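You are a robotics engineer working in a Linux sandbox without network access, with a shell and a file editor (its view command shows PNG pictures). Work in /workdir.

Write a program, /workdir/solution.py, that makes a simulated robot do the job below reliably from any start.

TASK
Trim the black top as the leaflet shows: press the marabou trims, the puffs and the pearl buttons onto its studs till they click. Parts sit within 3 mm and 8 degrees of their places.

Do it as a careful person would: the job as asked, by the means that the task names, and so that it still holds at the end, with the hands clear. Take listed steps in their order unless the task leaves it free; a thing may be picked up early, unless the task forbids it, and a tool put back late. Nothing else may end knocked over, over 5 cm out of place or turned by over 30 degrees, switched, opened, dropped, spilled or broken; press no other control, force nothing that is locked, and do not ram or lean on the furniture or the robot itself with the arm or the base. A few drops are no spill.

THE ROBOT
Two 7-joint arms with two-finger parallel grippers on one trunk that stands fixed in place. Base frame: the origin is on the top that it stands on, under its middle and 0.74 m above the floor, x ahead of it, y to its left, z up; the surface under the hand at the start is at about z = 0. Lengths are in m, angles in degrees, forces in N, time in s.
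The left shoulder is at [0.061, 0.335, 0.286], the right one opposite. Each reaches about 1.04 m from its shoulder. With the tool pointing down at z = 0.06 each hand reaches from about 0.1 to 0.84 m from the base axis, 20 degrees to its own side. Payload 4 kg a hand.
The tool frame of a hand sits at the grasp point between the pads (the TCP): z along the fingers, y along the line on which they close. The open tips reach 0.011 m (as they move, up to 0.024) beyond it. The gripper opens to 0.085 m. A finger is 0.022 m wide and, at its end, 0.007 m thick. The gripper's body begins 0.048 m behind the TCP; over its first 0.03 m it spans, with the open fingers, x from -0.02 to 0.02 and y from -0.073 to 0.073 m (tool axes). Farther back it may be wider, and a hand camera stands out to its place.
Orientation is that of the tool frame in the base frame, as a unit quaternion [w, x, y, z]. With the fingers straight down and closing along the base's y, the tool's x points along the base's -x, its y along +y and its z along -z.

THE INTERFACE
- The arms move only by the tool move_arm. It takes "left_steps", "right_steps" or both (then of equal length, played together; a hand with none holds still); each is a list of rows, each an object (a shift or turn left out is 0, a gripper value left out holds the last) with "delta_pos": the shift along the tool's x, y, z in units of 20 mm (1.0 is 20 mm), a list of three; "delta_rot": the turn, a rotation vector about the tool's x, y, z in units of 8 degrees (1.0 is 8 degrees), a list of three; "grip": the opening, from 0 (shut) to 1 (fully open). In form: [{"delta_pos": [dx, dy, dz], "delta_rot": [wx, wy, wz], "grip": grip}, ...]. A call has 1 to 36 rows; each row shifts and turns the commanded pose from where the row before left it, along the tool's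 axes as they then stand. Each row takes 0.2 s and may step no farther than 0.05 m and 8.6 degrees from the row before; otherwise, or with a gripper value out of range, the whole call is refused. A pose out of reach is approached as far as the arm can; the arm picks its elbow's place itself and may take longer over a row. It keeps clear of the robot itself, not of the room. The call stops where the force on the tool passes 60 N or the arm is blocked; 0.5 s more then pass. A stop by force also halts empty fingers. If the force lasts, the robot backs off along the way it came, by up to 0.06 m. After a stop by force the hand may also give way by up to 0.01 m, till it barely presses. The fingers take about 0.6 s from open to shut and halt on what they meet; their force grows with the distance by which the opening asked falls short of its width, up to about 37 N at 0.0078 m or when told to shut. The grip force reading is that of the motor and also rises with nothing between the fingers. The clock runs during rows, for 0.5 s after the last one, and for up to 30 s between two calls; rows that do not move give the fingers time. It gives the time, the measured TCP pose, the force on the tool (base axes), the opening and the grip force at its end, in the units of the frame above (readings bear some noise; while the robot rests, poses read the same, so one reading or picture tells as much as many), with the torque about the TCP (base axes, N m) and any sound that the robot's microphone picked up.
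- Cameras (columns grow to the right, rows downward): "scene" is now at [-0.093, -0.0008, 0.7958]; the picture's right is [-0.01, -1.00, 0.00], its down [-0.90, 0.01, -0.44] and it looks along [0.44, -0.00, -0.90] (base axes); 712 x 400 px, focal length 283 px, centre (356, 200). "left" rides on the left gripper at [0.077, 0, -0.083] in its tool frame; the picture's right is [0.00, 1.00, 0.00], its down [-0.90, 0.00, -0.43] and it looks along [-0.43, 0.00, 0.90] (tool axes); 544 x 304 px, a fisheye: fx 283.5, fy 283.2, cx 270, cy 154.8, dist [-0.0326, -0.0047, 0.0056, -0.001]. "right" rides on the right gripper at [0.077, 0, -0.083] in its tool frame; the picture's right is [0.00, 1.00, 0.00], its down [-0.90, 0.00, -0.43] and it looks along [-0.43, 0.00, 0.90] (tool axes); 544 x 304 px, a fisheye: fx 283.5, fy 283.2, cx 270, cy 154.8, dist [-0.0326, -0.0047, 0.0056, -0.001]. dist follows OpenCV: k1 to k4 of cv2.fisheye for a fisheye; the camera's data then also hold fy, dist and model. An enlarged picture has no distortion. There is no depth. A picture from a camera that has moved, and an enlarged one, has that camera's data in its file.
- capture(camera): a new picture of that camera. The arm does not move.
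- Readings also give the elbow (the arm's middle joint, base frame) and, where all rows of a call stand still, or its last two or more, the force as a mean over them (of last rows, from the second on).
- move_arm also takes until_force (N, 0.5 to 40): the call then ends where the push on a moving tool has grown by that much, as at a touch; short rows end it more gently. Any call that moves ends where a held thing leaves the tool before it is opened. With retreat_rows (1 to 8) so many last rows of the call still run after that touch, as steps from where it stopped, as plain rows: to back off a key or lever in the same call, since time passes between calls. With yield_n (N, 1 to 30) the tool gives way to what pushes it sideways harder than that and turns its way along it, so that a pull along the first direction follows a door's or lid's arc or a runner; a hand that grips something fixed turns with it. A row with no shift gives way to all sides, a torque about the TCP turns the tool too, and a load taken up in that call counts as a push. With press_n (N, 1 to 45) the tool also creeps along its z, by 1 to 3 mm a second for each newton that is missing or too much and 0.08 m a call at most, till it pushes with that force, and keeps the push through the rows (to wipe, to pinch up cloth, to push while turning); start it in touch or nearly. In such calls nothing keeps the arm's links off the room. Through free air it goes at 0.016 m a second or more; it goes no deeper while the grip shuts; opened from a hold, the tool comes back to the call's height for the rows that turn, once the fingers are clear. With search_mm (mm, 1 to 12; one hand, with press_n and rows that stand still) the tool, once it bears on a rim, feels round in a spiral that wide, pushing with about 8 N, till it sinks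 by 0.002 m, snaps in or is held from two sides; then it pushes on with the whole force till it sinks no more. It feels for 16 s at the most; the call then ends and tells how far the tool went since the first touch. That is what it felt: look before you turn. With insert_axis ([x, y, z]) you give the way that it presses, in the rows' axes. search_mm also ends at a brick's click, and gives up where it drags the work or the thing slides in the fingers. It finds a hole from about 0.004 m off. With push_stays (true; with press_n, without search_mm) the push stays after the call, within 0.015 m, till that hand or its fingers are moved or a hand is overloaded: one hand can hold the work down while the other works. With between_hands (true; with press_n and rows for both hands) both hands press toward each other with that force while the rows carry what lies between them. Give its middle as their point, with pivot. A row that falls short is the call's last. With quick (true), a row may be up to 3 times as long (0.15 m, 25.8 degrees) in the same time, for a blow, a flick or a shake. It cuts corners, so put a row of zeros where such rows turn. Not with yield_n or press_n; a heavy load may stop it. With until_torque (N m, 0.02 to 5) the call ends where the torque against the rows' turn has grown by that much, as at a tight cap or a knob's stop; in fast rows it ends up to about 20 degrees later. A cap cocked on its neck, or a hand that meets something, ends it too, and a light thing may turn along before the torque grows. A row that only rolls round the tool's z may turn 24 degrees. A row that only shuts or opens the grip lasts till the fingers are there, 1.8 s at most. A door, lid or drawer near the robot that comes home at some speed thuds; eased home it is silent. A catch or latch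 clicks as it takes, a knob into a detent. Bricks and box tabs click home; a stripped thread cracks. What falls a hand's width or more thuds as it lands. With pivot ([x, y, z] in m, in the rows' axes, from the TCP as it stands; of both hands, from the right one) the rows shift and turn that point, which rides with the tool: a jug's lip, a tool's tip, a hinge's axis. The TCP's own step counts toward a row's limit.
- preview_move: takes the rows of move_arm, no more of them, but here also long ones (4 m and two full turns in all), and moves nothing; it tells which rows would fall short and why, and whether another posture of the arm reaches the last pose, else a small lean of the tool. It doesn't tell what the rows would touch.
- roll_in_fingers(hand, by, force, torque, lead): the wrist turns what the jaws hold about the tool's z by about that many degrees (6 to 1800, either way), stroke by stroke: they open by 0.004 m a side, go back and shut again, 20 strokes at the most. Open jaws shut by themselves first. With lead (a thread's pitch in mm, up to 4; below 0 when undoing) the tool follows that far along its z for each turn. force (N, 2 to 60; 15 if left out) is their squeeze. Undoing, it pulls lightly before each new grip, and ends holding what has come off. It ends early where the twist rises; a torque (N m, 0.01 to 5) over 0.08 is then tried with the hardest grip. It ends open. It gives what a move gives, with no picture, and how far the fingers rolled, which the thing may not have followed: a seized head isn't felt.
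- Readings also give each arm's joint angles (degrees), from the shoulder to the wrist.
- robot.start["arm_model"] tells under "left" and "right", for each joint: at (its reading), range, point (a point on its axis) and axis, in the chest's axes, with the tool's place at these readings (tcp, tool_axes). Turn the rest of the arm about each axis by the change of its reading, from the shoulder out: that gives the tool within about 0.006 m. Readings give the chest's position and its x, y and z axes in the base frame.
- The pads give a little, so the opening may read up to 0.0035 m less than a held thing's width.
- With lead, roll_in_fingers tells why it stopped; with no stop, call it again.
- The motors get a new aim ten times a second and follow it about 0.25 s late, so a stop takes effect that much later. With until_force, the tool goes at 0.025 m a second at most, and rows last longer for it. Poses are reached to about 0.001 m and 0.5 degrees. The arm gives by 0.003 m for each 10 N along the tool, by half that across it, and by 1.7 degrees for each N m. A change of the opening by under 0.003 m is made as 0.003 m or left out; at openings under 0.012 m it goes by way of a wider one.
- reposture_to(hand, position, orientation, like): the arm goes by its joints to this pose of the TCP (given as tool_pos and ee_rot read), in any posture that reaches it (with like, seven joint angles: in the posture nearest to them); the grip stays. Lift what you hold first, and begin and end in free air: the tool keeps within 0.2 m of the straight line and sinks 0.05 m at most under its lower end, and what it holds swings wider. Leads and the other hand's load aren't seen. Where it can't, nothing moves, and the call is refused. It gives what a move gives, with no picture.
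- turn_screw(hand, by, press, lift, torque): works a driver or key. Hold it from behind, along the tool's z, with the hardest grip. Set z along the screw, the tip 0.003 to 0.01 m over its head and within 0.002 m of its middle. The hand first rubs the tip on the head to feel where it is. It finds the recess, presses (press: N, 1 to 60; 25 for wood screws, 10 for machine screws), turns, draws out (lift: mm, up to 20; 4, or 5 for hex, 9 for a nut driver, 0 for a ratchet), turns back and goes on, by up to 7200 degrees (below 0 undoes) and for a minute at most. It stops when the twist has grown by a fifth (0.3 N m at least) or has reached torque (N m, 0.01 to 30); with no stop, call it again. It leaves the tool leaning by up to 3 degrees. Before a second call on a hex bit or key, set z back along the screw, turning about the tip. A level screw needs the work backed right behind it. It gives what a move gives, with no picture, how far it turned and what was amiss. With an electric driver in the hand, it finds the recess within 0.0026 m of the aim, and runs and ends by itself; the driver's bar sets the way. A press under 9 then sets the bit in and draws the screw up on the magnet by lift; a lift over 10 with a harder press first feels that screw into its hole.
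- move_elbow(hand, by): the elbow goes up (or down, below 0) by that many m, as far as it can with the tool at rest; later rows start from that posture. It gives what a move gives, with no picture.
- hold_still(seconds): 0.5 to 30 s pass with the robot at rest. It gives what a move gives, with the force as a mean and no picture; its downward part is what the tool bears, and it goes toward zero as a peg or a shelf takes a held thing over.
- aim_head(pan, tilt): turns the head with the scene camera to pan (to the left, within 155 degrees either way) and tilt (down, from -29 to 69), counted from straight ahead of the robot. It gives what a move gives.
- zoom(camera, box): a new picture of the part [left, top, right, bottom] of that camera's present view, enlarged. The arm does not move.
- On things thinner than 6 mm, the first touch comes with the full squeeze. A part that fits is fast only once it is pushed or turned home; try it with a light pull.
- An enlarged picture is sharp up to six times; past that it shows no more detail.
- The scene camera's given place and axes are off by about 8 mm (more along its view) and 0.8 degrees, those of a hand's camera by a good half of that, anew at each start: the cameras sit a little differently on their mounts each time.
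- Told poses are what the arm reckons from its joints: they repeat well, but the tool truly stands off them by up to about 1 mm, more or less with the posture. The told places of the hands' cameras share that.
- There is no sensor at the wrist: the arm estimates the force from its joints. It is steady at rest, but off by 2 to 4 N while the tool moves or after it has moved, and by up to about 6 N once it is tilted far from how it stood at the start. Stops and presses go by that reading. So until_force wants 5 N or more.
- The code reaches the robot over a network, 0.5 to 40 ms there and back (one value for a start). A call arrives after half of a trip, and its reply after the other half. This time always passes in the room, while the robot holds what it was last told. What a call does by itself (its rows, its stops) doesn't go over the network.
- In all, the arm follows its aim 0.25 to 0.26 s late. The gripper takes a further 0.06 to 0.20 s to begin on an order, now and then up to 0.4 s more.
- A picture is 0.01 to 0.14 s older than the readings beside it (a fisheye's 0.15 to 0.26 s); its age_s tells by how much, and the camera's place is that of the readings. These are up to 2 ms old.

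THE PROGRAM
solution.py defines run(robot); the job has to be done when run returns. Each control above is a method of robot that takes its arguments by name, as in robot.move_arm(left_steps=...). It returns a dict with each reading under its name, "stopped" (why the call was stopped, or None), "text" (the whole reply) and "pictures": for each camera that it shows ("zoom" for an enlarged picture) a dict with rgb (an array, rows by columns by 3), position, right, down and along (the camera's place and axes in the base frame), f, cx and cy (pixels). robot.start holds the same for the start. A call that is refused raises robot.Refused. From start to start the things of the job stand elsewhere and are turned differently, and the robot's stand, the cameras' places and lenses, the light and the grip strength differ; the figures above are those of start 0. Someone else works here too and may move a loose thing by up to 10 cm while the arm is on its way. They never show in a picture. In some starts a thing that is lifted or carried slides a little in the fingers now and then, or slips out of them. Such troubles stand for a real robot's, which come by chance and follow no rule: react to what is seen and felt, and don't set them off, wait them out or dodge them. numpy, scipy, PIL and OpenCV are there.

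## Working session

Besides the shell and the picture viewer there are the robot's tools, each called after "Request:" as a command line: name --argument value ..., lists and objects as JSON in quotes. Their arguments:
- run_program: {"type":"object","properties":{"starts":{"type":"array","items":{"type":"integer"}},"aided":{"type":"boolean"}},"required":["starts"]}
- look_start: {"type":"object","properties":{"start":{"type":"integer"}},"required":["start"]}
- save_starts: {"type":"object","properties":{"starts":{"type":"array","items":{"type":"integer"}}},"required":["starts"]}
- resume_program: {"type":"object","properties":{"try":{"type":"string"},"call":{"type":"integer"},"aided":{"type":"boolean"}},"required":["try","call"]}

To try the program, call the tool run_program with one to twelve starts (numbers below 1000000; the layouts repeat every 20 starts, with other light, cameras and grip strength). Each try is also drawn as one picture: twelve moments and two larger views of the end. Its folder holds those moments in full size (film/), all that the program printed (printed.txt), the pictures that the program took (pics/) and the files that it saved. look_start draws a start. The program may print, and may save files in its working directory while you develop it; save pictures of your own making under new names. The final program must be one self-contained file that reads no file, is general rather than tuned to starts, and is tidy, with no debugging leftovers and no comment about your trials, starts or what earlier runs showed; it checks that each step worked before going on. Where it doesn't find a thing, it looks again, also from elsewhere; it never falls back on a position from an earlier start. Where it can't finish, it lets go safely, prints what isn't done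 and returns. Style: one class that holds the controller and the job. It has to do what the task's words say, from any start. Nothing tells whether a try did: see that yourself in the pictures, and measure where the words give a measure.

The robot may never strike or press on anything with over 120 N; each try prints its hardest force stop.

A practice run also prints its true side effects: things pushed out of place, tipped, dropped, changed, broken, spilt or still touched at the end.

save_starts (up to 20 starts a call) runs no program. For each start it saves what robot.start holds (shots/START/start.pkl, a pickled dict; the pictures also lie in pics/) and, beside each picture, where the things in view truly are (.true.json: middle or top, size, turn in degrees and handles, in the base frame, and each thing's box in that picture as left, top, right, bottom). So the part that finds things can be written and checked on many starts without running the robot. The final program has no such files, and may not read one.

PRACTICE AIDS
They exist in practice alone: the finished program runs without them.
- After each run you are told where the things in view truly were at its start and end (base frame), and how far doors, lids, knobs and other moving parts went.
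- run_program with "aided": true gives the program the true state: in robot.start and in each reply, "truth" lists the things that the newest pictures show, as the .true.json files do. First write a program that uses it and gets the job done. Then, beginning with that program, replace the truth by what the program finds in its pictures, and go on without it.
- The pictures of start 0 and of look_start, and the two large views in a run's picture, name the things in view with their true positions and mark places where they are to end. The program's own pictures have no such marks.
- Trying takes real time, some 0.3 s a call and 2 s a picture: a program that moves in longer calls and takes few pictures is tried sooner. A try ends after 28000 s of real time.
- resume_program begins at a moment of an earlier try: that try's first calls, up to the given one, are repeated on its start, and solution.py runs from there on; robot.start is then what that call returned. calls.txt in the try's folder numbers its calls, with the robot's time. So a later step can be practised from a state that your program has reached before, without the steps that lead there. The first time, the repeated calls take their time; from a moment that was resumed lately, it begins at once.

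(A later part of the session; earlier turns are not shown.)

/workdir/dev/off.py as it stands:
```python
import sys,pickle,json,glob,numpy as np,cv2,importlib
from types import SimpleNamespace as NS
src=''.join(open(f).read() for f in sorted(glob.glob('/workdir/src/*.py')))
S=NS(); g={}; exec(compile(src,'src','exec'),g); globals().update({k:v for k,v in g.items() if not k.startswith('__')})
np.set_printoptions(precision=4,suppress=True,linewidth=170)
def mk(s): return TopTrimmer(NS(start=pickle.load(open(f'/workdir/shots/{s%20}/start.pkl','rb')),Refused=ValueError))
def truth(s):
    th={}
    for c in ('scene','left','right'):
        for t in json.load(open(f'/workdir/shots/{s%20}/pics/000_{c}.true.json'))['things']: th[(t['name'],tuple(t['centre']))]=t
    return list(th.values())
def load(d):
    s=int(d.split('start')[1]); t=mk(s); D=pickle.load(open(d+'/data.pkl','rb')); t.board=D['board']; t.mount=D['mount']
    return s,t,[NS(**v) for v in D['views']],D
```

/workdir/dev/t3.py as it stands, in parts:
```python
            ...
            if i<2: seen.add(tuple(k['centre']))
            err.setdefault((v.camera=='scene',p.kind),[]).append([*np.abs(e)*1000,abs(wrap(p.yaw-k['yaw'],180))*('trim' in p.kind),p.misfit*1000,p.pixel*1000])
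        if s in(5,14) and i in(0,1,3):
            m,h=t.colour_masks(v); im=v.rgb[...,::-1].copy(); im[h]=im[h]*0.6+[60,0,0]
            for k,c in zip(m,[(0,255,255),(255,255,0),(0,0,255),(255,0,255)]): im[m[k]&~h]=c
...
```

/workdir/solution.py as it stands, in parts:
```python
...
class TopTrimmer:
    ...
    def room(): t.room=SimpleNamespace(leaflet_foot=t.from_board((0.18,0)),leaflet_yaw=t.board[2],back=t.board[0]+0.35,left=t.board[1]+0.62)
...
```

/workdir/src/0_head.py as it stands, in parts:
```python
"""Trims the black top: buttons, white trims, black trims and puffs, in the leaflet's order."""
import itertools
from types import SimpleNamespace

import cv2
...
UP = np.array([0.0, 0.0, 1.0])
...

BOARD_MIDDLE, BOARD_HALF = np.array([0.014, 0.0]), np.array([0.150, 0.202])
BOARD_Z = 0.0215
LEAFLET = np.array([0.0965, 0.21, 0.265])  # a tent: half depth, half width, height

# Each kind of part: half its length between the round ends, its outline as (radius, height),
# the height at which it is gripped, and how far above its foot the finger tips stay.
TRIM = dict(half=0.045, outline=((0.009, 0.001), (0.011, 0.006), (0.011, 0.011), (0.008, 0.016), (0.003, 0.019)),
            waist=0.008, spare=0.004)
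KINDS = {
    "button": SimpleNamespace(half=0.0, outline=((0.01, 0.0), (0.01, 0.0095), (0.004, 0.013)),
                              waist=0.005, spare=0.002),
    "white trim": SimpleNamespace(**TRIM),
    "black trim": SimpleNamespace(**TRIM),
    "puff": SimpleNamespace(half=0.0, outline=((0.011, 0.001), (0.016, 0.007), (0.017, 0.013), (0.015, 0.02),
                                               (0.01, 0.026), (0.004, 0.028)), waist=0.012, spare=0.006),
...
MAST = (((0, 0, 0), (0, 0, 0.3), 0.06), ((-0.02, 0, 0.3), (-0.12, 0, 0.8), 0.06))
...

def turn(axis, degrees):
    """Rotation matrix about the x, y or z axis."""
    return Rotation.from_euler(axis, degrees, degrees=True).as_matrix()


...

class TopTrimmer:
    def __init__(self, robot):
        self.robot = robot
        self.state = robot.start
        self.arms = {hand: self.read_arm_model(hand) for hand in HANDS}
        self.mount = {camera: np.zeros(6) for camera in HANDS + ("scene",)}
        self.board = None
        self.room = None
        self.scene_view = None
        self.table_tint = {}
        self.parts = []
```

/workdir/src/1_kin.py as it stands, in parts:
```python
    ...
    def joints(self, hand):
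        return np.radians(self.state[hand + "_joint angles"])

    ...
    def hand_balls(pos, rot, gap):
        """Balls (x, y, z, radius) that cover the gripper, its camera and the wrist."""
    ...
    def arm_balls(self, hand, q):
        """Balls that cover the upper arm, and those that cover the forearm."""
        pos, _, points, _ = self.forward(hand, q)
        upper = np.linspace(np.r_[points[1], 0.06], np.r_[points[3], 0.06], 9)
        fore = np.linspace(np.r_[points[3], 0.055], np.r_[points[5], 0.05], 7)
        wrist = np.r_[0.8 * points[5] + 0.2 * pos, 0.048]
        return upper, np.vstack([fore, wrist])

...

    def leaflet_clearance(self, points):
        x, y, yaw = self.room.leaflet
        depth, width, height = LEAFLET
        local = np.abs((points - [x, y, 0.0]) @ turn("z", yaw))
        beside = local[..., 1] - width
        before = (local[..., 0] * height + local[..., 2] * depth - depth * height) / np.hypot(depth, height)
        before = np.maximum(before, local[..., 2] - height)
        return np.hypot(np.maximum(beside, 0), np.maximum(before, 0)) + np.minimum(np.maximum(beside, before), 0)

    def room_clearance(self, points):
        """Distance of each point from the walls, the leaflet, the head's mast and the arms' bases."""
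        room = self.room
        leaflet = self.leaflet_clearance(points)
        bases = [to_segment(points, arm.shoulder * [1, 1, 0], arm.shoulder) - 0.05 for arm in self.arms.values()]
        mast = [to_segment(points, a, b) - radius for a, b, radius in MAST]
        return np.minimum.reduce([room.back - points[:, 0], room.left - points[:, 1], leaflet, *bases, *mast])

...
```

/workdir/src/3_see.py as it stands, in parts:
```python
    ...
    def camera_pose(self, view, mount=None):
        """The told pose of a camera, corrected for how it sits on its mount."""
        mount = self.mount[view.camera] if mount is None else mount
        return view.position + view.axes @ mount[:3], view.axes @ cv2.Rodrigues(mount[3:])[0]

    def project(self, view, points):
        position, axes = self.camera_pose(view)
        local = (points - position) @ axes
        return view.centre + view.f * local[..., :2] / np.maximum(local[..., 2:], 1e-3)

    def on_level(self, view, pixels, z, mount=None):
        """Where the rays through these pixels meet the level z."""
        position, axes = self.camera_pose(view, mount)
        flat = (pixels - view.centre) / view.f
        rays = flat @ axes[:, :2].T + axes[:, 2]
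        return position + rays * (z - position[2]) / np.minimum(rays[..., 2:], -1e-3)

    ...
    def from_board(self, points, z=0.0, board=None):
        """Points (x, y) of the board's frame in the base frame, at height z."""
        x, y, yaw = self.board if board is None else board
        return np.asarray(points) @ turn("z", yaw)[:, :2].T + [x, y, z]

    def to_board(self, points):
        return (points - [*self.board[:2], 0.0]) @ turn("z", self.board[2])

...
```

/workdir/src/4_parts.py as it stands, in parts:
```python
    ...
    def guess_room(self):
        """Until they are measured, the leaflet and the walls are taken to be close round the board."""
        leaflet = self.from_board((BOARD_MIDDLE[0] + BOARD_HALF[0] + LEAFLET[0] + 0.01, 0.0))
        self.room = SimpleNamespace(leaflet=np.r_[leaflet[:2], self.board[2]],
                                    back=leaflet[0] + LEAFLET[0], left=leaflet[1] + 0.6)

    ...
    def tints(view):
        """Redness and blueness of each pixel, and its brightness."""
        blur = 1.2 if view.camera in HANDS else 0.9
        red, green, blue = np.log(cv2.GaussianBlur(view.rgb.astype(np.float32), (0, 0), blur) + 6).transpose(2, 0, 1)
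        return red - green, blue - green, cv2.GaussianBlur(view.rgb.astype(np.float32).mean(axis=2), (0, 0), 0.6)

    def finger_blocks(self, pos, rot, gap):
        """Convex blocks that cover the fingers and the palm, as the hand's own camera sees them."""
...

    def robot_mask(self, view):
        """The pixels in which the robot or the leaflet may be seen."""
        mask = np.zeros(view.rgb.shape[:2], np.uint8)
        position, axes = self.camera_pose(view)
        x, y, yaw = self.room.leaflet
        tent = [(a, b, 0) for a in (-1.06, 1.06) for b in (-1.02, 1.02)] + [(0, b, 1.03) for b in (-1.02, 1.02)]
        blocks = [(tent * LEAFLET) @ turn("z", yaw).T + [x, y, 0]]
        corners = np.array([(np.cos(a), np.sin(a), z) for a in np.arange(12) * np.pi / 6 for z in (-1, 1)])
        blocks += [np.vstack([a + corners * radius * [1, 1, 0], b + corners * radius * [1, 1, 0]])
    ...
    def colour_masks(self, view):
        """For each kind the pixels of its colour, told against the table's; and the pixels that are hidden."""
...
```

View /workdir/v/a.png

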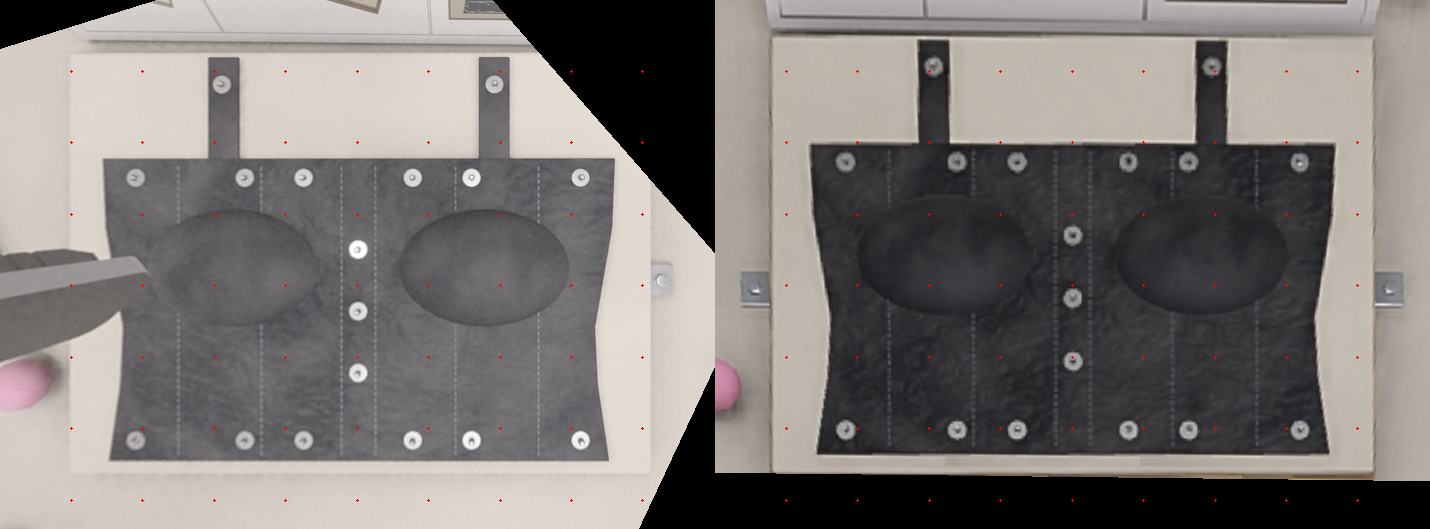

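```bash
cd /workdir && python3 - <<'E'
import re
def sub(f,a,b):
    s=open(f).read(); assert a in s,(f,a); open(f,'w').write(s.replace(a,b))
sub('src/0_head.py','''BOARD_MIDDLE, BOARD_HALF = np.array([0.014, 0.0]), np.array([0.150, 0.202])
BOARD_Z = 0.0215
LEAFLET = np.array([0.0965, 0.21, 0.265])  # a tent: half depth, half width, height
''','''BOARD_MIDDLE, BOARD_HALF = np.array([0.015, 0.0]), np.array([0.149, 0.204])
BOARD_Z = 0.0215
CUP_MIDDLE, CUP_HALF = np.array([0.012, 0.089, BOARD_Z]), np.array([0.041, 0.059, 0.0135])
BRACKET_MIDDLE, BRACKET_HALF = np.array([-0.003, 0.218, 0.003]), np.array([0.013, 0.014, 0.004])
LEAFLET_FOOT, LEAFLET_RIDGE = np.array([0.0965, 0.21, 0.0]), np.array([0.055, 0.21, 0.265])
''')
s=open('src/1_kin.py').read()
a=s.index('    def leaflet_clearance'); b=s.index('    def room_clearance')
s=s[:a]+'''    def leaflet_clearance(self, points):
        """Distance of each point from the leaflet, a wedge that leans back toward the wall."""
        x, y, yaw = self.room.leaflet
        local = (points - [x, y, 0.0]) @ turn("z", yaw)
        slope = LEAFLET_RIDGE - LEAFLET_FOOT * [-1, 1, 1]
        before = (local - LEAFLET_RIDGE) @ [-slope[2], 0, slope[0]] / np.linalg.norm(slope)
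        return beyond(np.stack([np.abs(local[..., 1]) - LEAFLET_FOOT[1],
                                np.maximum(before, local[..., 2] - LEAFLET_RIDGE[2])], axis=-1))

'''+s[b:]
open('src/1_kin.py','w').write(s)
sub('src/0_head.py','''class TopTrimmer:''','''def beyond(excess):
    """Distance from a box, given by how far each coordinate lies beyond the box's faces."""
    return np.linalg.norm(np.maximum(excess, 0), axis=-1) + np.minimum(excess.max(axis=-1), 0)


def corners(middle, half):
    return middle + np.array(list(itertools.product((-1, 1), repeat=len(half)))) * half


class TopTrimmer:''')
f='src/4_parts.py'
sub(f,'BOARD_HALF[0] + LEAFLET[0] + 0.01','BOARD_HALF[0] + LEAFLET_FOOT[0] + 0.01')
sub(f,'back=leaflet[0] + LEAFLET[0]','back=leaflet[0] + LEAFLET_FOOT[0]')
sub(f,'''        depth, width, height = LEAFLET
        slope = np.array([depth, 0.0, height])
        sides = [([-depth, side * width, 0] + share * slope, [0, side, 0])
                 for side in (-1, 1) for share in np.linspace(0.1, 0.95, 14)]
        ridge = [([0, y, height], slope / np.linalg.norm(slope)) for y in np.linspace(-width, width, 20)]
''','''        slope = LEAFLET_RIDGE - LEAFLET_FOOT * [-1, 1, 1]
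        sides = [(LEAFLET_RIDGE * [1, side, 1] - share * slope, [0, side, 0])
                 for side in (-1, 1) for share in np.linspace(0.05, 0.9, 14)]
        ridge = [(LEAFLET_RIDGE * [1, share, 1], slope / np.linalg.norm(slope)) for share in np.linspace(-1, 1, 20)]
''')
s=open(f).read()
a=s.index('    def robot_mask')
s=s[:a]+'''    def silhouette(self, view, blocks):
        """The pixels that these convex blocks cover."""
        mask = np.zeros(view.rgb.shape[:2], np.uint8)
        position, axes = self.camera_pose(view)
        for block in blocks:
            depth = (block - position) @ axes[:, 2] - 0.02
            ahead, behind = block[depth > 0], block[depth <= 0]
            if len(ahead):
                share = depth[depth > 0][:, None] / (depth[depth > 0][:, None] - depth[depth <= 0])
                cuts = ahead[:, None] + share[..., None] * (behind - ahead[:, None])
                pixels = self.project(view, np.vstack([ahead, cuts.reshape(-1, 3)]))
                cv2.fillConvexPoly(mask, cv2.convexHull(np.clip(pixels, -2e4, 2e4).round().astype(np.int32)), 1)
        return mask > 0

    def robot_mask(self, view):
        """The pixels in which the robot or the leaflet may be seen."""
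        x, y, yaw = self.room.leaflet
        wedge = np.vstack([corners(0, LEAFLET_FOOT + 0.004), LEAFLET_RIDGE * [1, 1.02, 1.02],
                           LEAFLET_RIDGE * [1, -1.02, 1.02]])
        blocks = [wedge @ turn("z", yaw).T + [x, y, 0]]
        ring = np.array([(np.cos(a), np.sin(a), 0) for a in np.radians(np.arange(0, 360, 30))])
        posts = [(arm.shoulder * [1, 1, 0], arm.shoulder, 0.053) for arm in self.arms.values()]
        posts += MAST[:1 + (view.camera != "scene")]
        blocks += [np.vstack([a + ring * radius, b + ring * radius]) for a, b, radius in posts]
        balls = []
        for hand, (pos, rot, gap) in view.tools.items():
            balls += self.arm_balls(hand, view.joints[hand])
            if hand == view.camera:
                blocks += self.finger_blocks(pos, rot, gap)
            else:
                balls.append(self.hand_balls(pos, rot, gap) + [0, 0, 0, 0.01])
        for ball in np.vstack(balls):
            ray = ball[:3] - view.position
            facing = Rotation.align_vectors([ray / np.linalg.norm(ray)], [UP])[0].as_matrix()
            blocks.append(ball[:3] + ring @ facing.T * ball[3] * 1.1)
        return self.silhouette(view, blocks)

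    def board_blocks(self):
        """The board and its two brackets."""
        boxes = [corners(np.r_[BOARD_MIDDLE, BOARD_Z / 2], np.r_[BOARD_HALF, BOARD_Z / 2] + 0.002)]
        boxes += [corners(BRACKET_MIDDLE * [1, side, 1], BRACKET_HALF + 0.002) for side in (-1, 1)]
        return [self.from_board(box[:, :2]) + box * UP for box in boxes]

    def on_table(self, points, margin=0.0):
        """Whether these points lie over the table."""
        local = self.to_board(points)
        return ((points[..., 0] < self.room.back - margin) & (points[..., 1] < self.room.left - margin)
                & (local[..., 0] > TABLE_FRONT + margin) & (local[..., 1] > TABLE_RIGHT + margin))

    def read_colours(self, view):
        """Adds to a view each kind's pixels, told against the table's colour, and the pixels that hide the table."""
        if hasattr(view, "masks"):
            return
        red, blue, bright = self.tints(view)
        spots = self.on_level(view, np.indices(bright.shape)[::-1].transpose(1, 2, 0), 0.0)
        view.hidden = self.robot_mask(view) | ~self.on_table(spots, -0.015)
        view.board = self.silhouette(view, self.board_blocks())
        bare = ~view.hidden & ~view.board & self.on_table(spots, 0.02)
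        if bare.mean() > 0.05 or view.camera not in self.table_tint:
            bare &= bright > 0.6 * np.percentile(bright[bare], 80)
            self.table_tint[view.camera] = [np.median(channel[bare]) for channel in (red, blue, bright)]
        table_red, table_blue, table_bright = self.table_tint[view.camera]
        ground = cv2.medianBlur(bright.astype(np.uint8), 41)
        pearl = (bright > 1.12 * ground) & (view.camera == "scene")
        red, blue, bright = red - table_red, blue - table_blue, bright / table_bright
        gold = (blue - red < (-0.12 if view.camera == "scene" else -0.2)) & (blue < -0.08) & (bright > 0.1)
        view.masks = {"button": gold | (pearl & ndimage.binary_dilation(gold, iterations=10)),
                      "white trim": (blue - red > 0.06) & (red < 0.06) & (bright > 0.42),
                      "black trim": (bright < 0.33) & (red < 0.12) & (blue > -0.1),
                      "puff": (red > 0.2) & (blue > 0.1)}

    @staticmethod
    def outline(part):
        """Points on a part's convex shape."""
        shape = KINDS[part.kind]
        angles = np.radians(np.arange(7.5, 360, 15))
        points = np.array([(radius * np.cos(a) + np.sign(np.cos(a)) * shape.half, radius * np.sin(a), z)
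                           for radius, z in shape.outline for a in angles])
        return points @ turn("z", part.yaw).T + part.pos

    def fit_part(self, view, kind, blob, hidden, z):
        """The part at height z whose outline matches a blob best, with measures of how well it does."""
        pixels = np.argwhere(blob)[:, ::-1]
        hull = cv2.convexHull(pixels.astype(np.float32))[:, 0]
        flat = self.on_level(view, hull, z + KINDS[kind].waist)
        middle, (length, width), angle = cv2.minAreaRect(flat[:, :2].astype(np.float32))
        guess = np.r_[middle, np.radians(angle + 90 * (width > length))]
        angles = np.radians(np.arange(0, 360, 10))
        ways = np.column_stack([np.cos(angles), np.sin(angles)])
        outermost = hull[(hull @ ways.T).argmax(axis=0)]
        free = ~ndimage.binary_dilation(hidden, iterations=3, border_value=1)[tuple(outermost[:, ::-1].astype(int).T)]
        if free.mean() < 0.4:
            return None
        ways, extent = ways[free], (outermost * ways).sum(axis=1)[free] + 0.5
        shape = self.outline(Part(kind, np.zeros(3)))
        pixel = np.linalg.norm(flat.mean(axis=0) - view.position) / view.f

        def misses(x):
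            points = shape @ cv2.Rodrigues(UP * x[2])[0].T + [x[0], x[1], z]
            reach = (self.project(view, points) @ ways.T).max(axis=0)
            return np.r_[(reach - extent) * pixel, 2e-3 * (x[2] - guess[2])]

        fit = least_squares(misses, guess, loss="soft_l1", f_scale=0.001, x_scale=[1, 1, 20])
        misfit = np.sqrt(np.mean(fit.fun ** 2))
        if misfit > 0.0012 + pixel or (kind != "button" and len(pixels) < 0.75 * cv2.contourArea(hull)):
            return None
        return Part(kind, np.r_[fit.x[:2], z], np.degrees(fit.x[2]) if KINDS[kind].half else 0.0, free.mean(), misfit)

    def find_parts(self, view):
        """The parts in a picture that lie on the table."""
        self.read_colours(view)
        hidden = view.hidden | view.board
        found = []
        for kind, mask in view.masks.items():
            shape = KINDS[kind]
            tidy, span = (cv2.MORPH_CLOSE, 5) if kind == "button" else (cv2.MORPH_OPEN, 3)
            mask = cv2.morphologyEx((mask & ~hidden).astype(np.uint8), tidy, np.ones((span, span), np.uint8))
            labels, _ = ndimage.label(mask, np.ones((3, 3)))
            for index, box in enumerate(ndimage.find_objects(labels), 1):
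                middle = self.on_level(view, np.array([(side.start + side.stop) / 2 for side in box[::-1]]), shape.waist)
                size = np.hypot(*labels[box].shape) * np.linalg.norm(middle - view.position) / view.f
                if 0.4 < size / (2 * shape.radius + 2 * shape.half) < 3.0:
                    found.append(self.fit_part(view, kind, labels == index, hidden, 0.0))
        return [part for part in found if part]
'''
open(f,'w').write(s)
f='src/0_head.py'
sub(f,'import itertools\n','import itertools\nfrom dataclasses import dataclass\n')
sub(f,'''LEAFLET_FOOT, LEAFLET_RIDGE =''','''TABLE_FRONT, TABLE_RIGHT = -0.42, -0.6
LEAFLET_FOOT, LEAFLET_RIDGE =''')
sub(f,'TRIM = dict(half=0.045, ','TRIM = dict(half=0.045, radius=0.011, ')
sub(f,'SimpleNamespace(half=0.0, outline=((0.01,','SimpleNamespace(half=0.0, radius=0.01, outline=((0.01,')
sub(f,'SimpleNamespace(half=0.0, outline=((0.011','SimpleNamespace(half=0.0, radius=0.017, outline=((0.011')
sub(f,'def turn(axis','''@dataclass(eq=False)
class Part:
    """A part, or a place for one: the middle of its foot, its heading, and how well it was seen."""
    kind: str
    pos: np.ndarray
    yaw: float = 0.0
    whole: float = 1.0
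    misfit: float = 0.0


def turn(axis''')
s=open('dev/t3.py').read()
s=s.replace("m,h=t.colour_masks(v); im","m,h=v.masks,v.hidden|v.board; im").replace(",p.pixel*1000]",",p.whole]").replace("(v.camera=='scene',p.kind)","(v.camera=='scene',p.whole>.95,p.kind)")
open('dev/t3.py','w').write(s)
sub('dev/off.py',"g={};","g={'__name__':__name__};")
E
cd dev && python3 t3.py
```

```text
0 leaflet err [ 1. -4.] -0.4 walls 0.377 0.644 missed [] 0.7
1 leaflet err [ 1. -0.] -0.2 walls 0.378 0.642 missed [('trim', [0.197, 0.482]), ('trim', [0.655, 0.481]), ('trim', [0.123, 0.044])] 0.7
11 leaflet err [-0.  0.] -0.2 walls 0.377 0.645 missed [] 0.7
12 leaflet err [-0. -2.] -0.2 walls 0.378 0.644 missed [] 0.6
14 leaflet err [-1.  0.] 0.1 walls 0.378 0.643 FALSE 4 black trim [ 0.4098 -0.16    0.    ] 0.0004 0.44 missed [('trim', [0.238, 0.47])] 0.6
17 leaflet err [-1. -0.] 0.2 walls 0.378 0.644 missed [] 0.6
2 leaflet err [-0. -1.] -0.0 walls 0.377 0.643 missed [] 0.6
3 leaflet err [0. 0.] 0.1 walls 0.377 0.643 missed [] 0.6
5 leaflet err [1. 2.] 0.3 walls 0.378 0.645 missed [] 0.7
7 leaflet err [1. 0.] 0.3 walls 0.381 0.643 missed [] 0.6
(False, np.False_, 'black trim') 21 [1.7 1.8 1.7 0.6 0.5] [6.  4.3 7.6 1.6 0.8]
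(False, np.False_, 'button') 3 [2.  0.9 0.  1.  0.5] [3.1 1.3 0.  2.1 0.5]
(False, np.False_, 'puff') 8 [1.5 1.6 0.  0.8 0.6] [2.8 1.9 0.  1.2 0.9]
(False, np.False_, 'white trim') 20 [2.9 4.1 2.1 1.1 0.6] [ 8.7 10.1  6.4  2.   0.8]
(False, np.True_, 'black trim') 6 [1.3 1.3 0.4 0.6 1. ] [2.2 4.1 0.5 1.2 1. ]
(False, np.True_, 'button') 3 [2.2 1.5 0.  2.7 1. ] [3.5 2.4 0.  2.8 1. ]
(False, np.True_, 'puff') 9 [1.6 1.3 0.  0.8 1. ] [3.8 2.4 0.  1.2 1. ]
(False, np.True_, 'white trim') 4 [4.1 2.3 1.2 1.5 1. ] [6.7 3.1 2.3 2.  1. ]
(True, np.False_, 'black trim') 5 [1.3 0.8 0.5 0.4 0.6] [1.8 1.8 1.3 0.6 0.9]
(True, np.False_, 'button') 2 [2.6 1.7 0.  0.6 0.5] [4.5 1.7 0.  0.7 0.6]
(True, np.False_, 'puff') 1 [3.1 0.  0.  0.5 0.6] [3.1 0.  0.  0.5 0.6]
(True, np.False_, 'white trim') 2 [1.6 0.8 0.9 0.5 0.6] [3.  1.2 1.8 0.6 0.8]
(True, np.True_, 'black trim') 24 [1.6 0.9 0.5 0.7 1. ] [3.8 1.9 1.3 1.2 1. ]
(True, np.True_, 'button') 29 [1.9 0.8 0.  0.8 1. ] [4.  1.9 0.  1.2 1. ]
(True, np.True_, 'puff') 20 [1.2 0.9 0.  1.  1. ] [3.9 2.4 0.  1.3 1. ]
(True, np.True_, 'white trim') 25 [1.3 0.9 0.5 0.7 1. ] [3.8 2.4 1.3 1.1 1. ]
```

View /workdir/v/a.png

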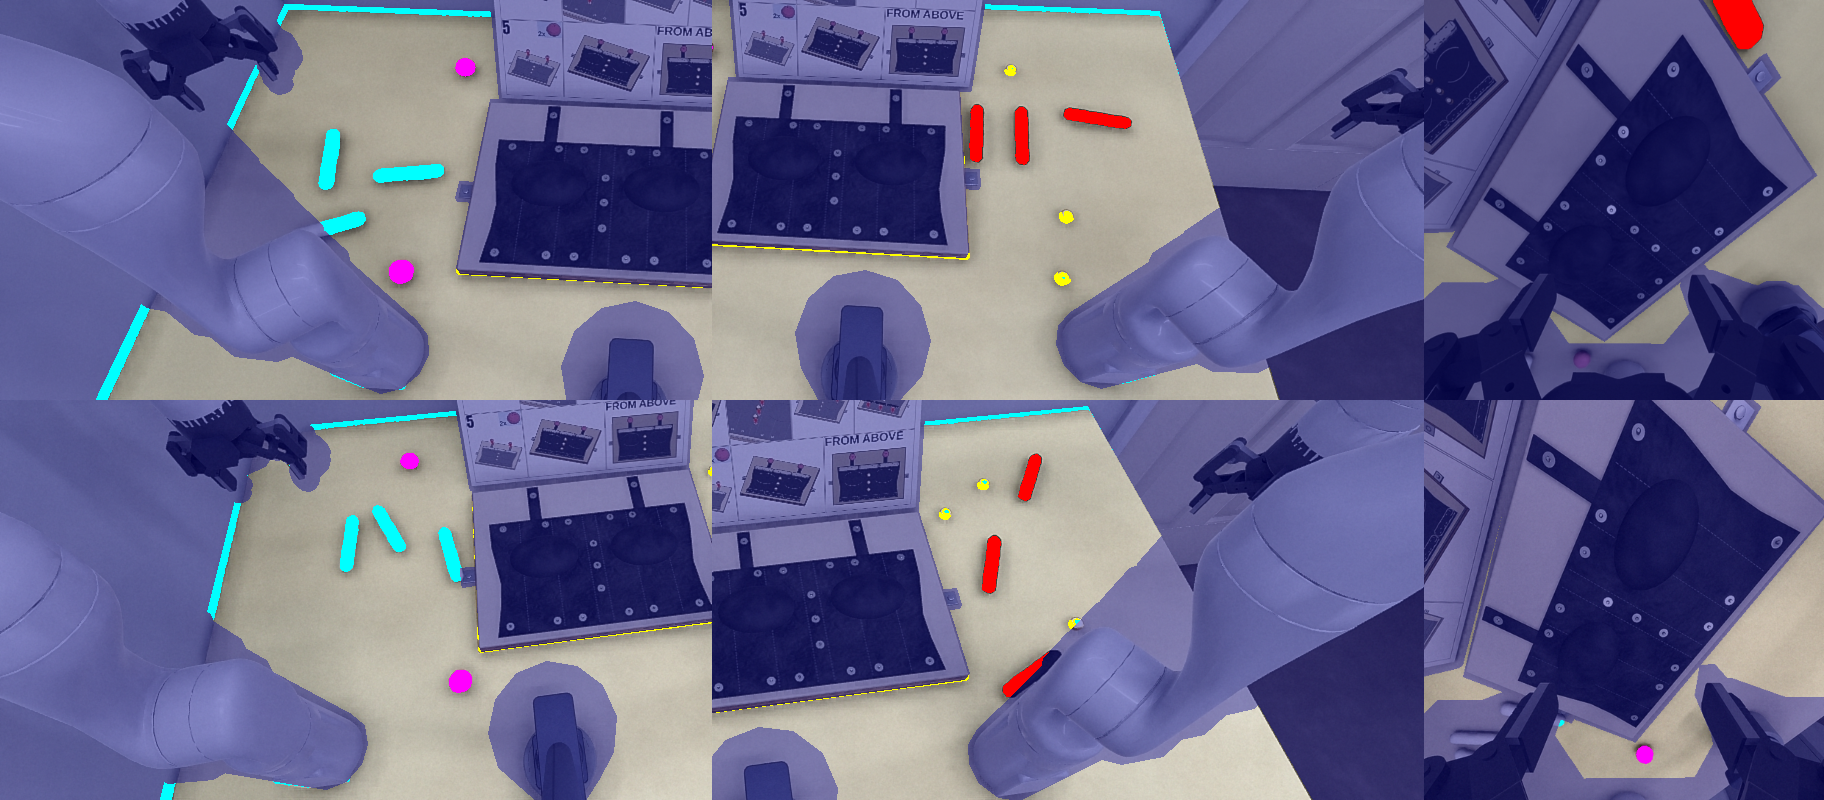

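```bash
cd /workdir; grep -n -A22 "touch (0.003, 0, 0)" runs/008_start0/printed.txt | head -24 | cut -c1-220; tail -22 runs/005_start0/printed.txt | cut -c1-220; tail -12 runs/005_start0/calls.txt | cut -c1-200
```

```text
29:-- touch (0.003, 0, 0) [0.3929, -0.1005, 0.0544] F [0.3, -0.4, 0.4] T [0.09, 0.08, 0.08] gap 0.022 t 73.0 ['stopped in row 11 (left hand): the force on the tool changed']
30--- touch (0.002, 0, 0) [0.3907, -0.1007, 0.0523] F [-1.1, -0.5, 0.9] T [0.1, 0.01, 0.04] gap 0.022 t 77.1 ['stopped in row 10 (left hand): the force on the tool changed']
31-press 10 [0.3907, -0.1009, 0.0519] F [-4.9, 2.9, 9.7] T [0.03, -0.06, -0.06] gap 0.022 t 78.6 []
32-press 15 [0.3907, -0.101, 0.0519] F [-6.4, 4.7, 16.2] T [0.39, -0.02, 0.15] gap 0.022 t 80.1 []
33-press 20 [0.3907, -0.1009, 0.0518] F [-6.3, 3.5, 17.9] T [0.53, 0.02, 0.03] gap 0.022 t 81.6 []
34-press 25 [0.3904, -0.1011, 0.0519] F [-7.5, 8.6, 24.2] T [-0.26, 0.18, -0.2] gap 0.022 t 83.1 []
35-press 30 [0.3903, -0.101, 0.0518] F [-9.0, 9.5, 31.4] T [0.53, 0.29, 0.25] gap 0.022 t 84.7 []
36-press 35 [0.3903, -0.101, 0.0517] F [-10.1, 10.9, 35.4] T [0.47, 0.32, 0.26] gap 0.022 t 86.2 []
37-press 40 [0.39, -0.1007, 0.0506] F [-10.9, 12.4, 38.1] T [0.21, 0.4, 0.06] gap 0.022 t 87.7 ['heard: snap']
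38-press 45 [0.39, -0.1007, 0.0506] F [-12.6, 14.5, 45.2] T [0.35, 0.41, 0.1] gap 0.022 t 89.2 []
39-   truth [0.39, -0.1, 0.032] -90.0 0 [0.023, 0.042]
40-open [0.39, -0.1006, 0.0505] F [0.6, -0.3, -0.5] T [0.06, 0.13, 0.11] gap 0.038 t 90.6 []
41-   truth [0.39, -0.1, 0.032] -90.0 0 [0.023, 0.042]
42-left True [ 5.4 37.8  0.  86.8  0.  55.3 84.6] [-0.5  0.1 -0.6 -0.   0.3 -0.   0.1] [ 0.2  0.5 -0.3] 16.1
43-grasp [0.5743, 0.2795, 0.0315] F [1.9, -0.7, 0.5] T [0.08, 0.33, 0.14] gap 0.034 t 112.5 []
44-   truth [0.574, 0.28, 0.014] 133.0 0 [0.0, 0.028]
45-carried [0.4553, -0.0053, 0.0838] F [-0.5, -0.9, -0.4] T [0.1, -0.04, -0.01] gap 0.034 t 116.1 []
46-[39.9 41.8 -0.4 89.1  0.4 49.  49.3]
47-   truth [0.454, -0.004, 0.046] 133.0 0 [0.032, 0.061]
48--- touch (0.004, 0, 0) [0.4584, -0.0053, 0.0573] F [1.0, -0.9, 0.8] T [0.07, 0.2, 0.09] gap 0.034 t 120.5 ['stopped in row 8 (left hand): the force on the tool changed ']
49:-- touch (0.003, 0, 0) [0.4557, -0.0056, 0.0551] F [-1.1, -0.5, 1.8] T [0.03, 0.28, 0.11] gap 0.034 t 124.6 ['stopped in row 11 (left hand): the force on the tool changed']
50-press 10 [0.4558, -0.0056, 0.0549] F [-3.1, 0.4, 9.9] T [0.03, 0.33, 0.11] gap 0.034 t 126.1 []
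51-press 15 [0.4558, -0.0056, 0.0548] F [-4.7, 1.7, 15.7] T [0.1, 0.39, 0.11] gap 0.034 t 127.6 []
52-press 20 [0.4557, -0.0057, 0.0548] F [-6.0, 2.6, 19.7] T [0.13, 0.39, 0.11] gap 0.034 t 129.2 []
above [0.3004, -0.4994, 0.035] F [-1.5, -0.3, -0.6] gap 0.0 29.3 t 10.2 None ['the left upper arm leant on something, up to 10 N', 'stops so far: 1']
touch g=0 [0.3, -0.4996, 0.0239] F [-2.3, -0.9, -0.4] gap 0.0 29.9 t 13.7 stopped in row 15 (right hand): the force on the tool changed by as much as was asked; the commanded pose now lies on the row's line, as far along
   still [0.3002, -0.4997, 0.0239] F [-2.2, -0.6, -0.5] gap 0.0 29.4 t 14.7 None ['the left upper arm leant on something, up to 11 N', 'stops so far: 1']
above [0.2996, -0.5003, 0.0348] F [-1.1, 0.7, -0.5] gap 0.0208 0.0 t 17.5 None ['the left upper arm leant on something, up to 10 N', 'stops so far: 1']
touch g=0.25 [0.2997, -0.5005, 0.0243] F [-1.6, 0.1, -0.4] gap 0.0208 0.1 t 20.9 stopped in row 14 (right hand): the force on the tool changed by as much as was asked; the commanded pose now lies on the row's line, as fa
   still [0.2997, -0.5005, 0.0243] F [-1.7, 0.2, -0.6] gap 0.0208 0.0 t 21.9 None ['the left upper arm leant on something, up to 11 N', 'stops so far: 1']
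above [0.2996, -0.5006, 0.0346] F [-1.9, -0.7, 0.9] gap 0.038 0.1 t 24.7 None ['the left upper arm leant on something, up to 8 N', 'stops so far: 1']
touch g=0.45 [0.2999, -0.5002, 0.0227] F [-0.6, 0.6, 1.1] gap 0.038 0.1 t 28.4 stopped in row 16 (right hand): the force on the tool changed by as much as was asked; the commanded pose now lies on the row's line, as far 
   still [0.2999, -0.5002, 0.0227] F [-0.5, 0.6, 0.9] gap 0.038 0.0 t 29.4 None ['stops so far: 1']
above [0.2542, -0.1599, 0.0641] F [-0.6, 0.2, 0.1] gap 0.0 29.2 t 35.5 None ['stops so far: 1']
touch g=0 [0.2549, -0.1602, 0.0455] F [-0.6, 0.2, 0.6] gap 0.0 29.7 t 40.4 stopped in row 22 (right hand): the force on the tool changed by as much as was asked; the commanded pose now lies on the row's line, as far alon
   still [0.2549, -0.1602, 0.0455] F [-0.6, 0.1, 0.4] gap 0.0 30.4 t 41.4 None ['stops so far: 1']
above [0.2964, -0.1012, 0.0657] F [-1.1, -0.2, 0.1] gap 0.0 29.6 t 44.0 None ['stops so far: 1']
touch g=0 [0.297, -0.1009, 0.05] F [-0.8, -0.4, 1.3] gap 0.0 29.8 t 48.1 stopped in row 18 (right hand): the force on the tool changed by as much as was asked; the commanded pose now lies on the row's line, as far along 
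   still [0.297, -0.1008, 0.05] F [-0.8, -0.6, 1.0] gap 0.0 29.9 t 49.2 None ['stops so far: 1']
above [0.3355, -0.18, 0.0799] F [-0.4, 0.8, -0.7] gap 0.0 30.3 t 51.9 None ['stops so far: 1']
touch g=0 [0.3354, -0.18, 0.0591] F [-0.3, 0.3, 1.3] gap 0.0 29.8 t 56.9 stopped in row 22 (right hand): the force on the tool changed by as much as was asked; the commanded pose now lies on the row's line, as far along 
   still [0.3354, -0.18, 0.0591] F [-0.5, 0.5, 1.1] gap 0.0 29.9 t 57.9 None ['stops so far: 1']
grasp [0.354, -0.4107, 0.0262] F [-1.6, 0.9, 3.5] gap 0.02 36.4 t 65.3 None ['stops so far: 1']
lift [0.3543, -0.4106, 0.0999] F [0.1, 0.0, 0.0] gap 0.02 36.4 t 66.4 None ['stops so far: 1']
hover [0.2969, -0.1013, 0.0648] F [0.1, 0.0, -0.7] gap 0.02 37.1 t 69.4 None ['stops so far: 1']
[{'name': 'pearl button', 'centre': [0.297, -0.101, 0.045], 'size': [0.02, 0.02, 0.013], 'yaw': 139.0, 'tilt': 0, 'foot_top_z': [0.038, 0.052]}, {'name': 'pearl button', 'centre': [0.492, -0.41, 0.007], 'size': [0.02, 0.
38 61.6 s move_arm
39 61.7 s zoom
40 63.0 s move_arm
41 63.0 s zoom
42 64.3 s move_arm
43 65.3 s hold_still
44 65.3 s zoom
45 66.4 s move_arm
46 66.4 s zoom
47 68.7 s move_arm
48 69.4 s move_arm
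49 69.4 s zoom
```

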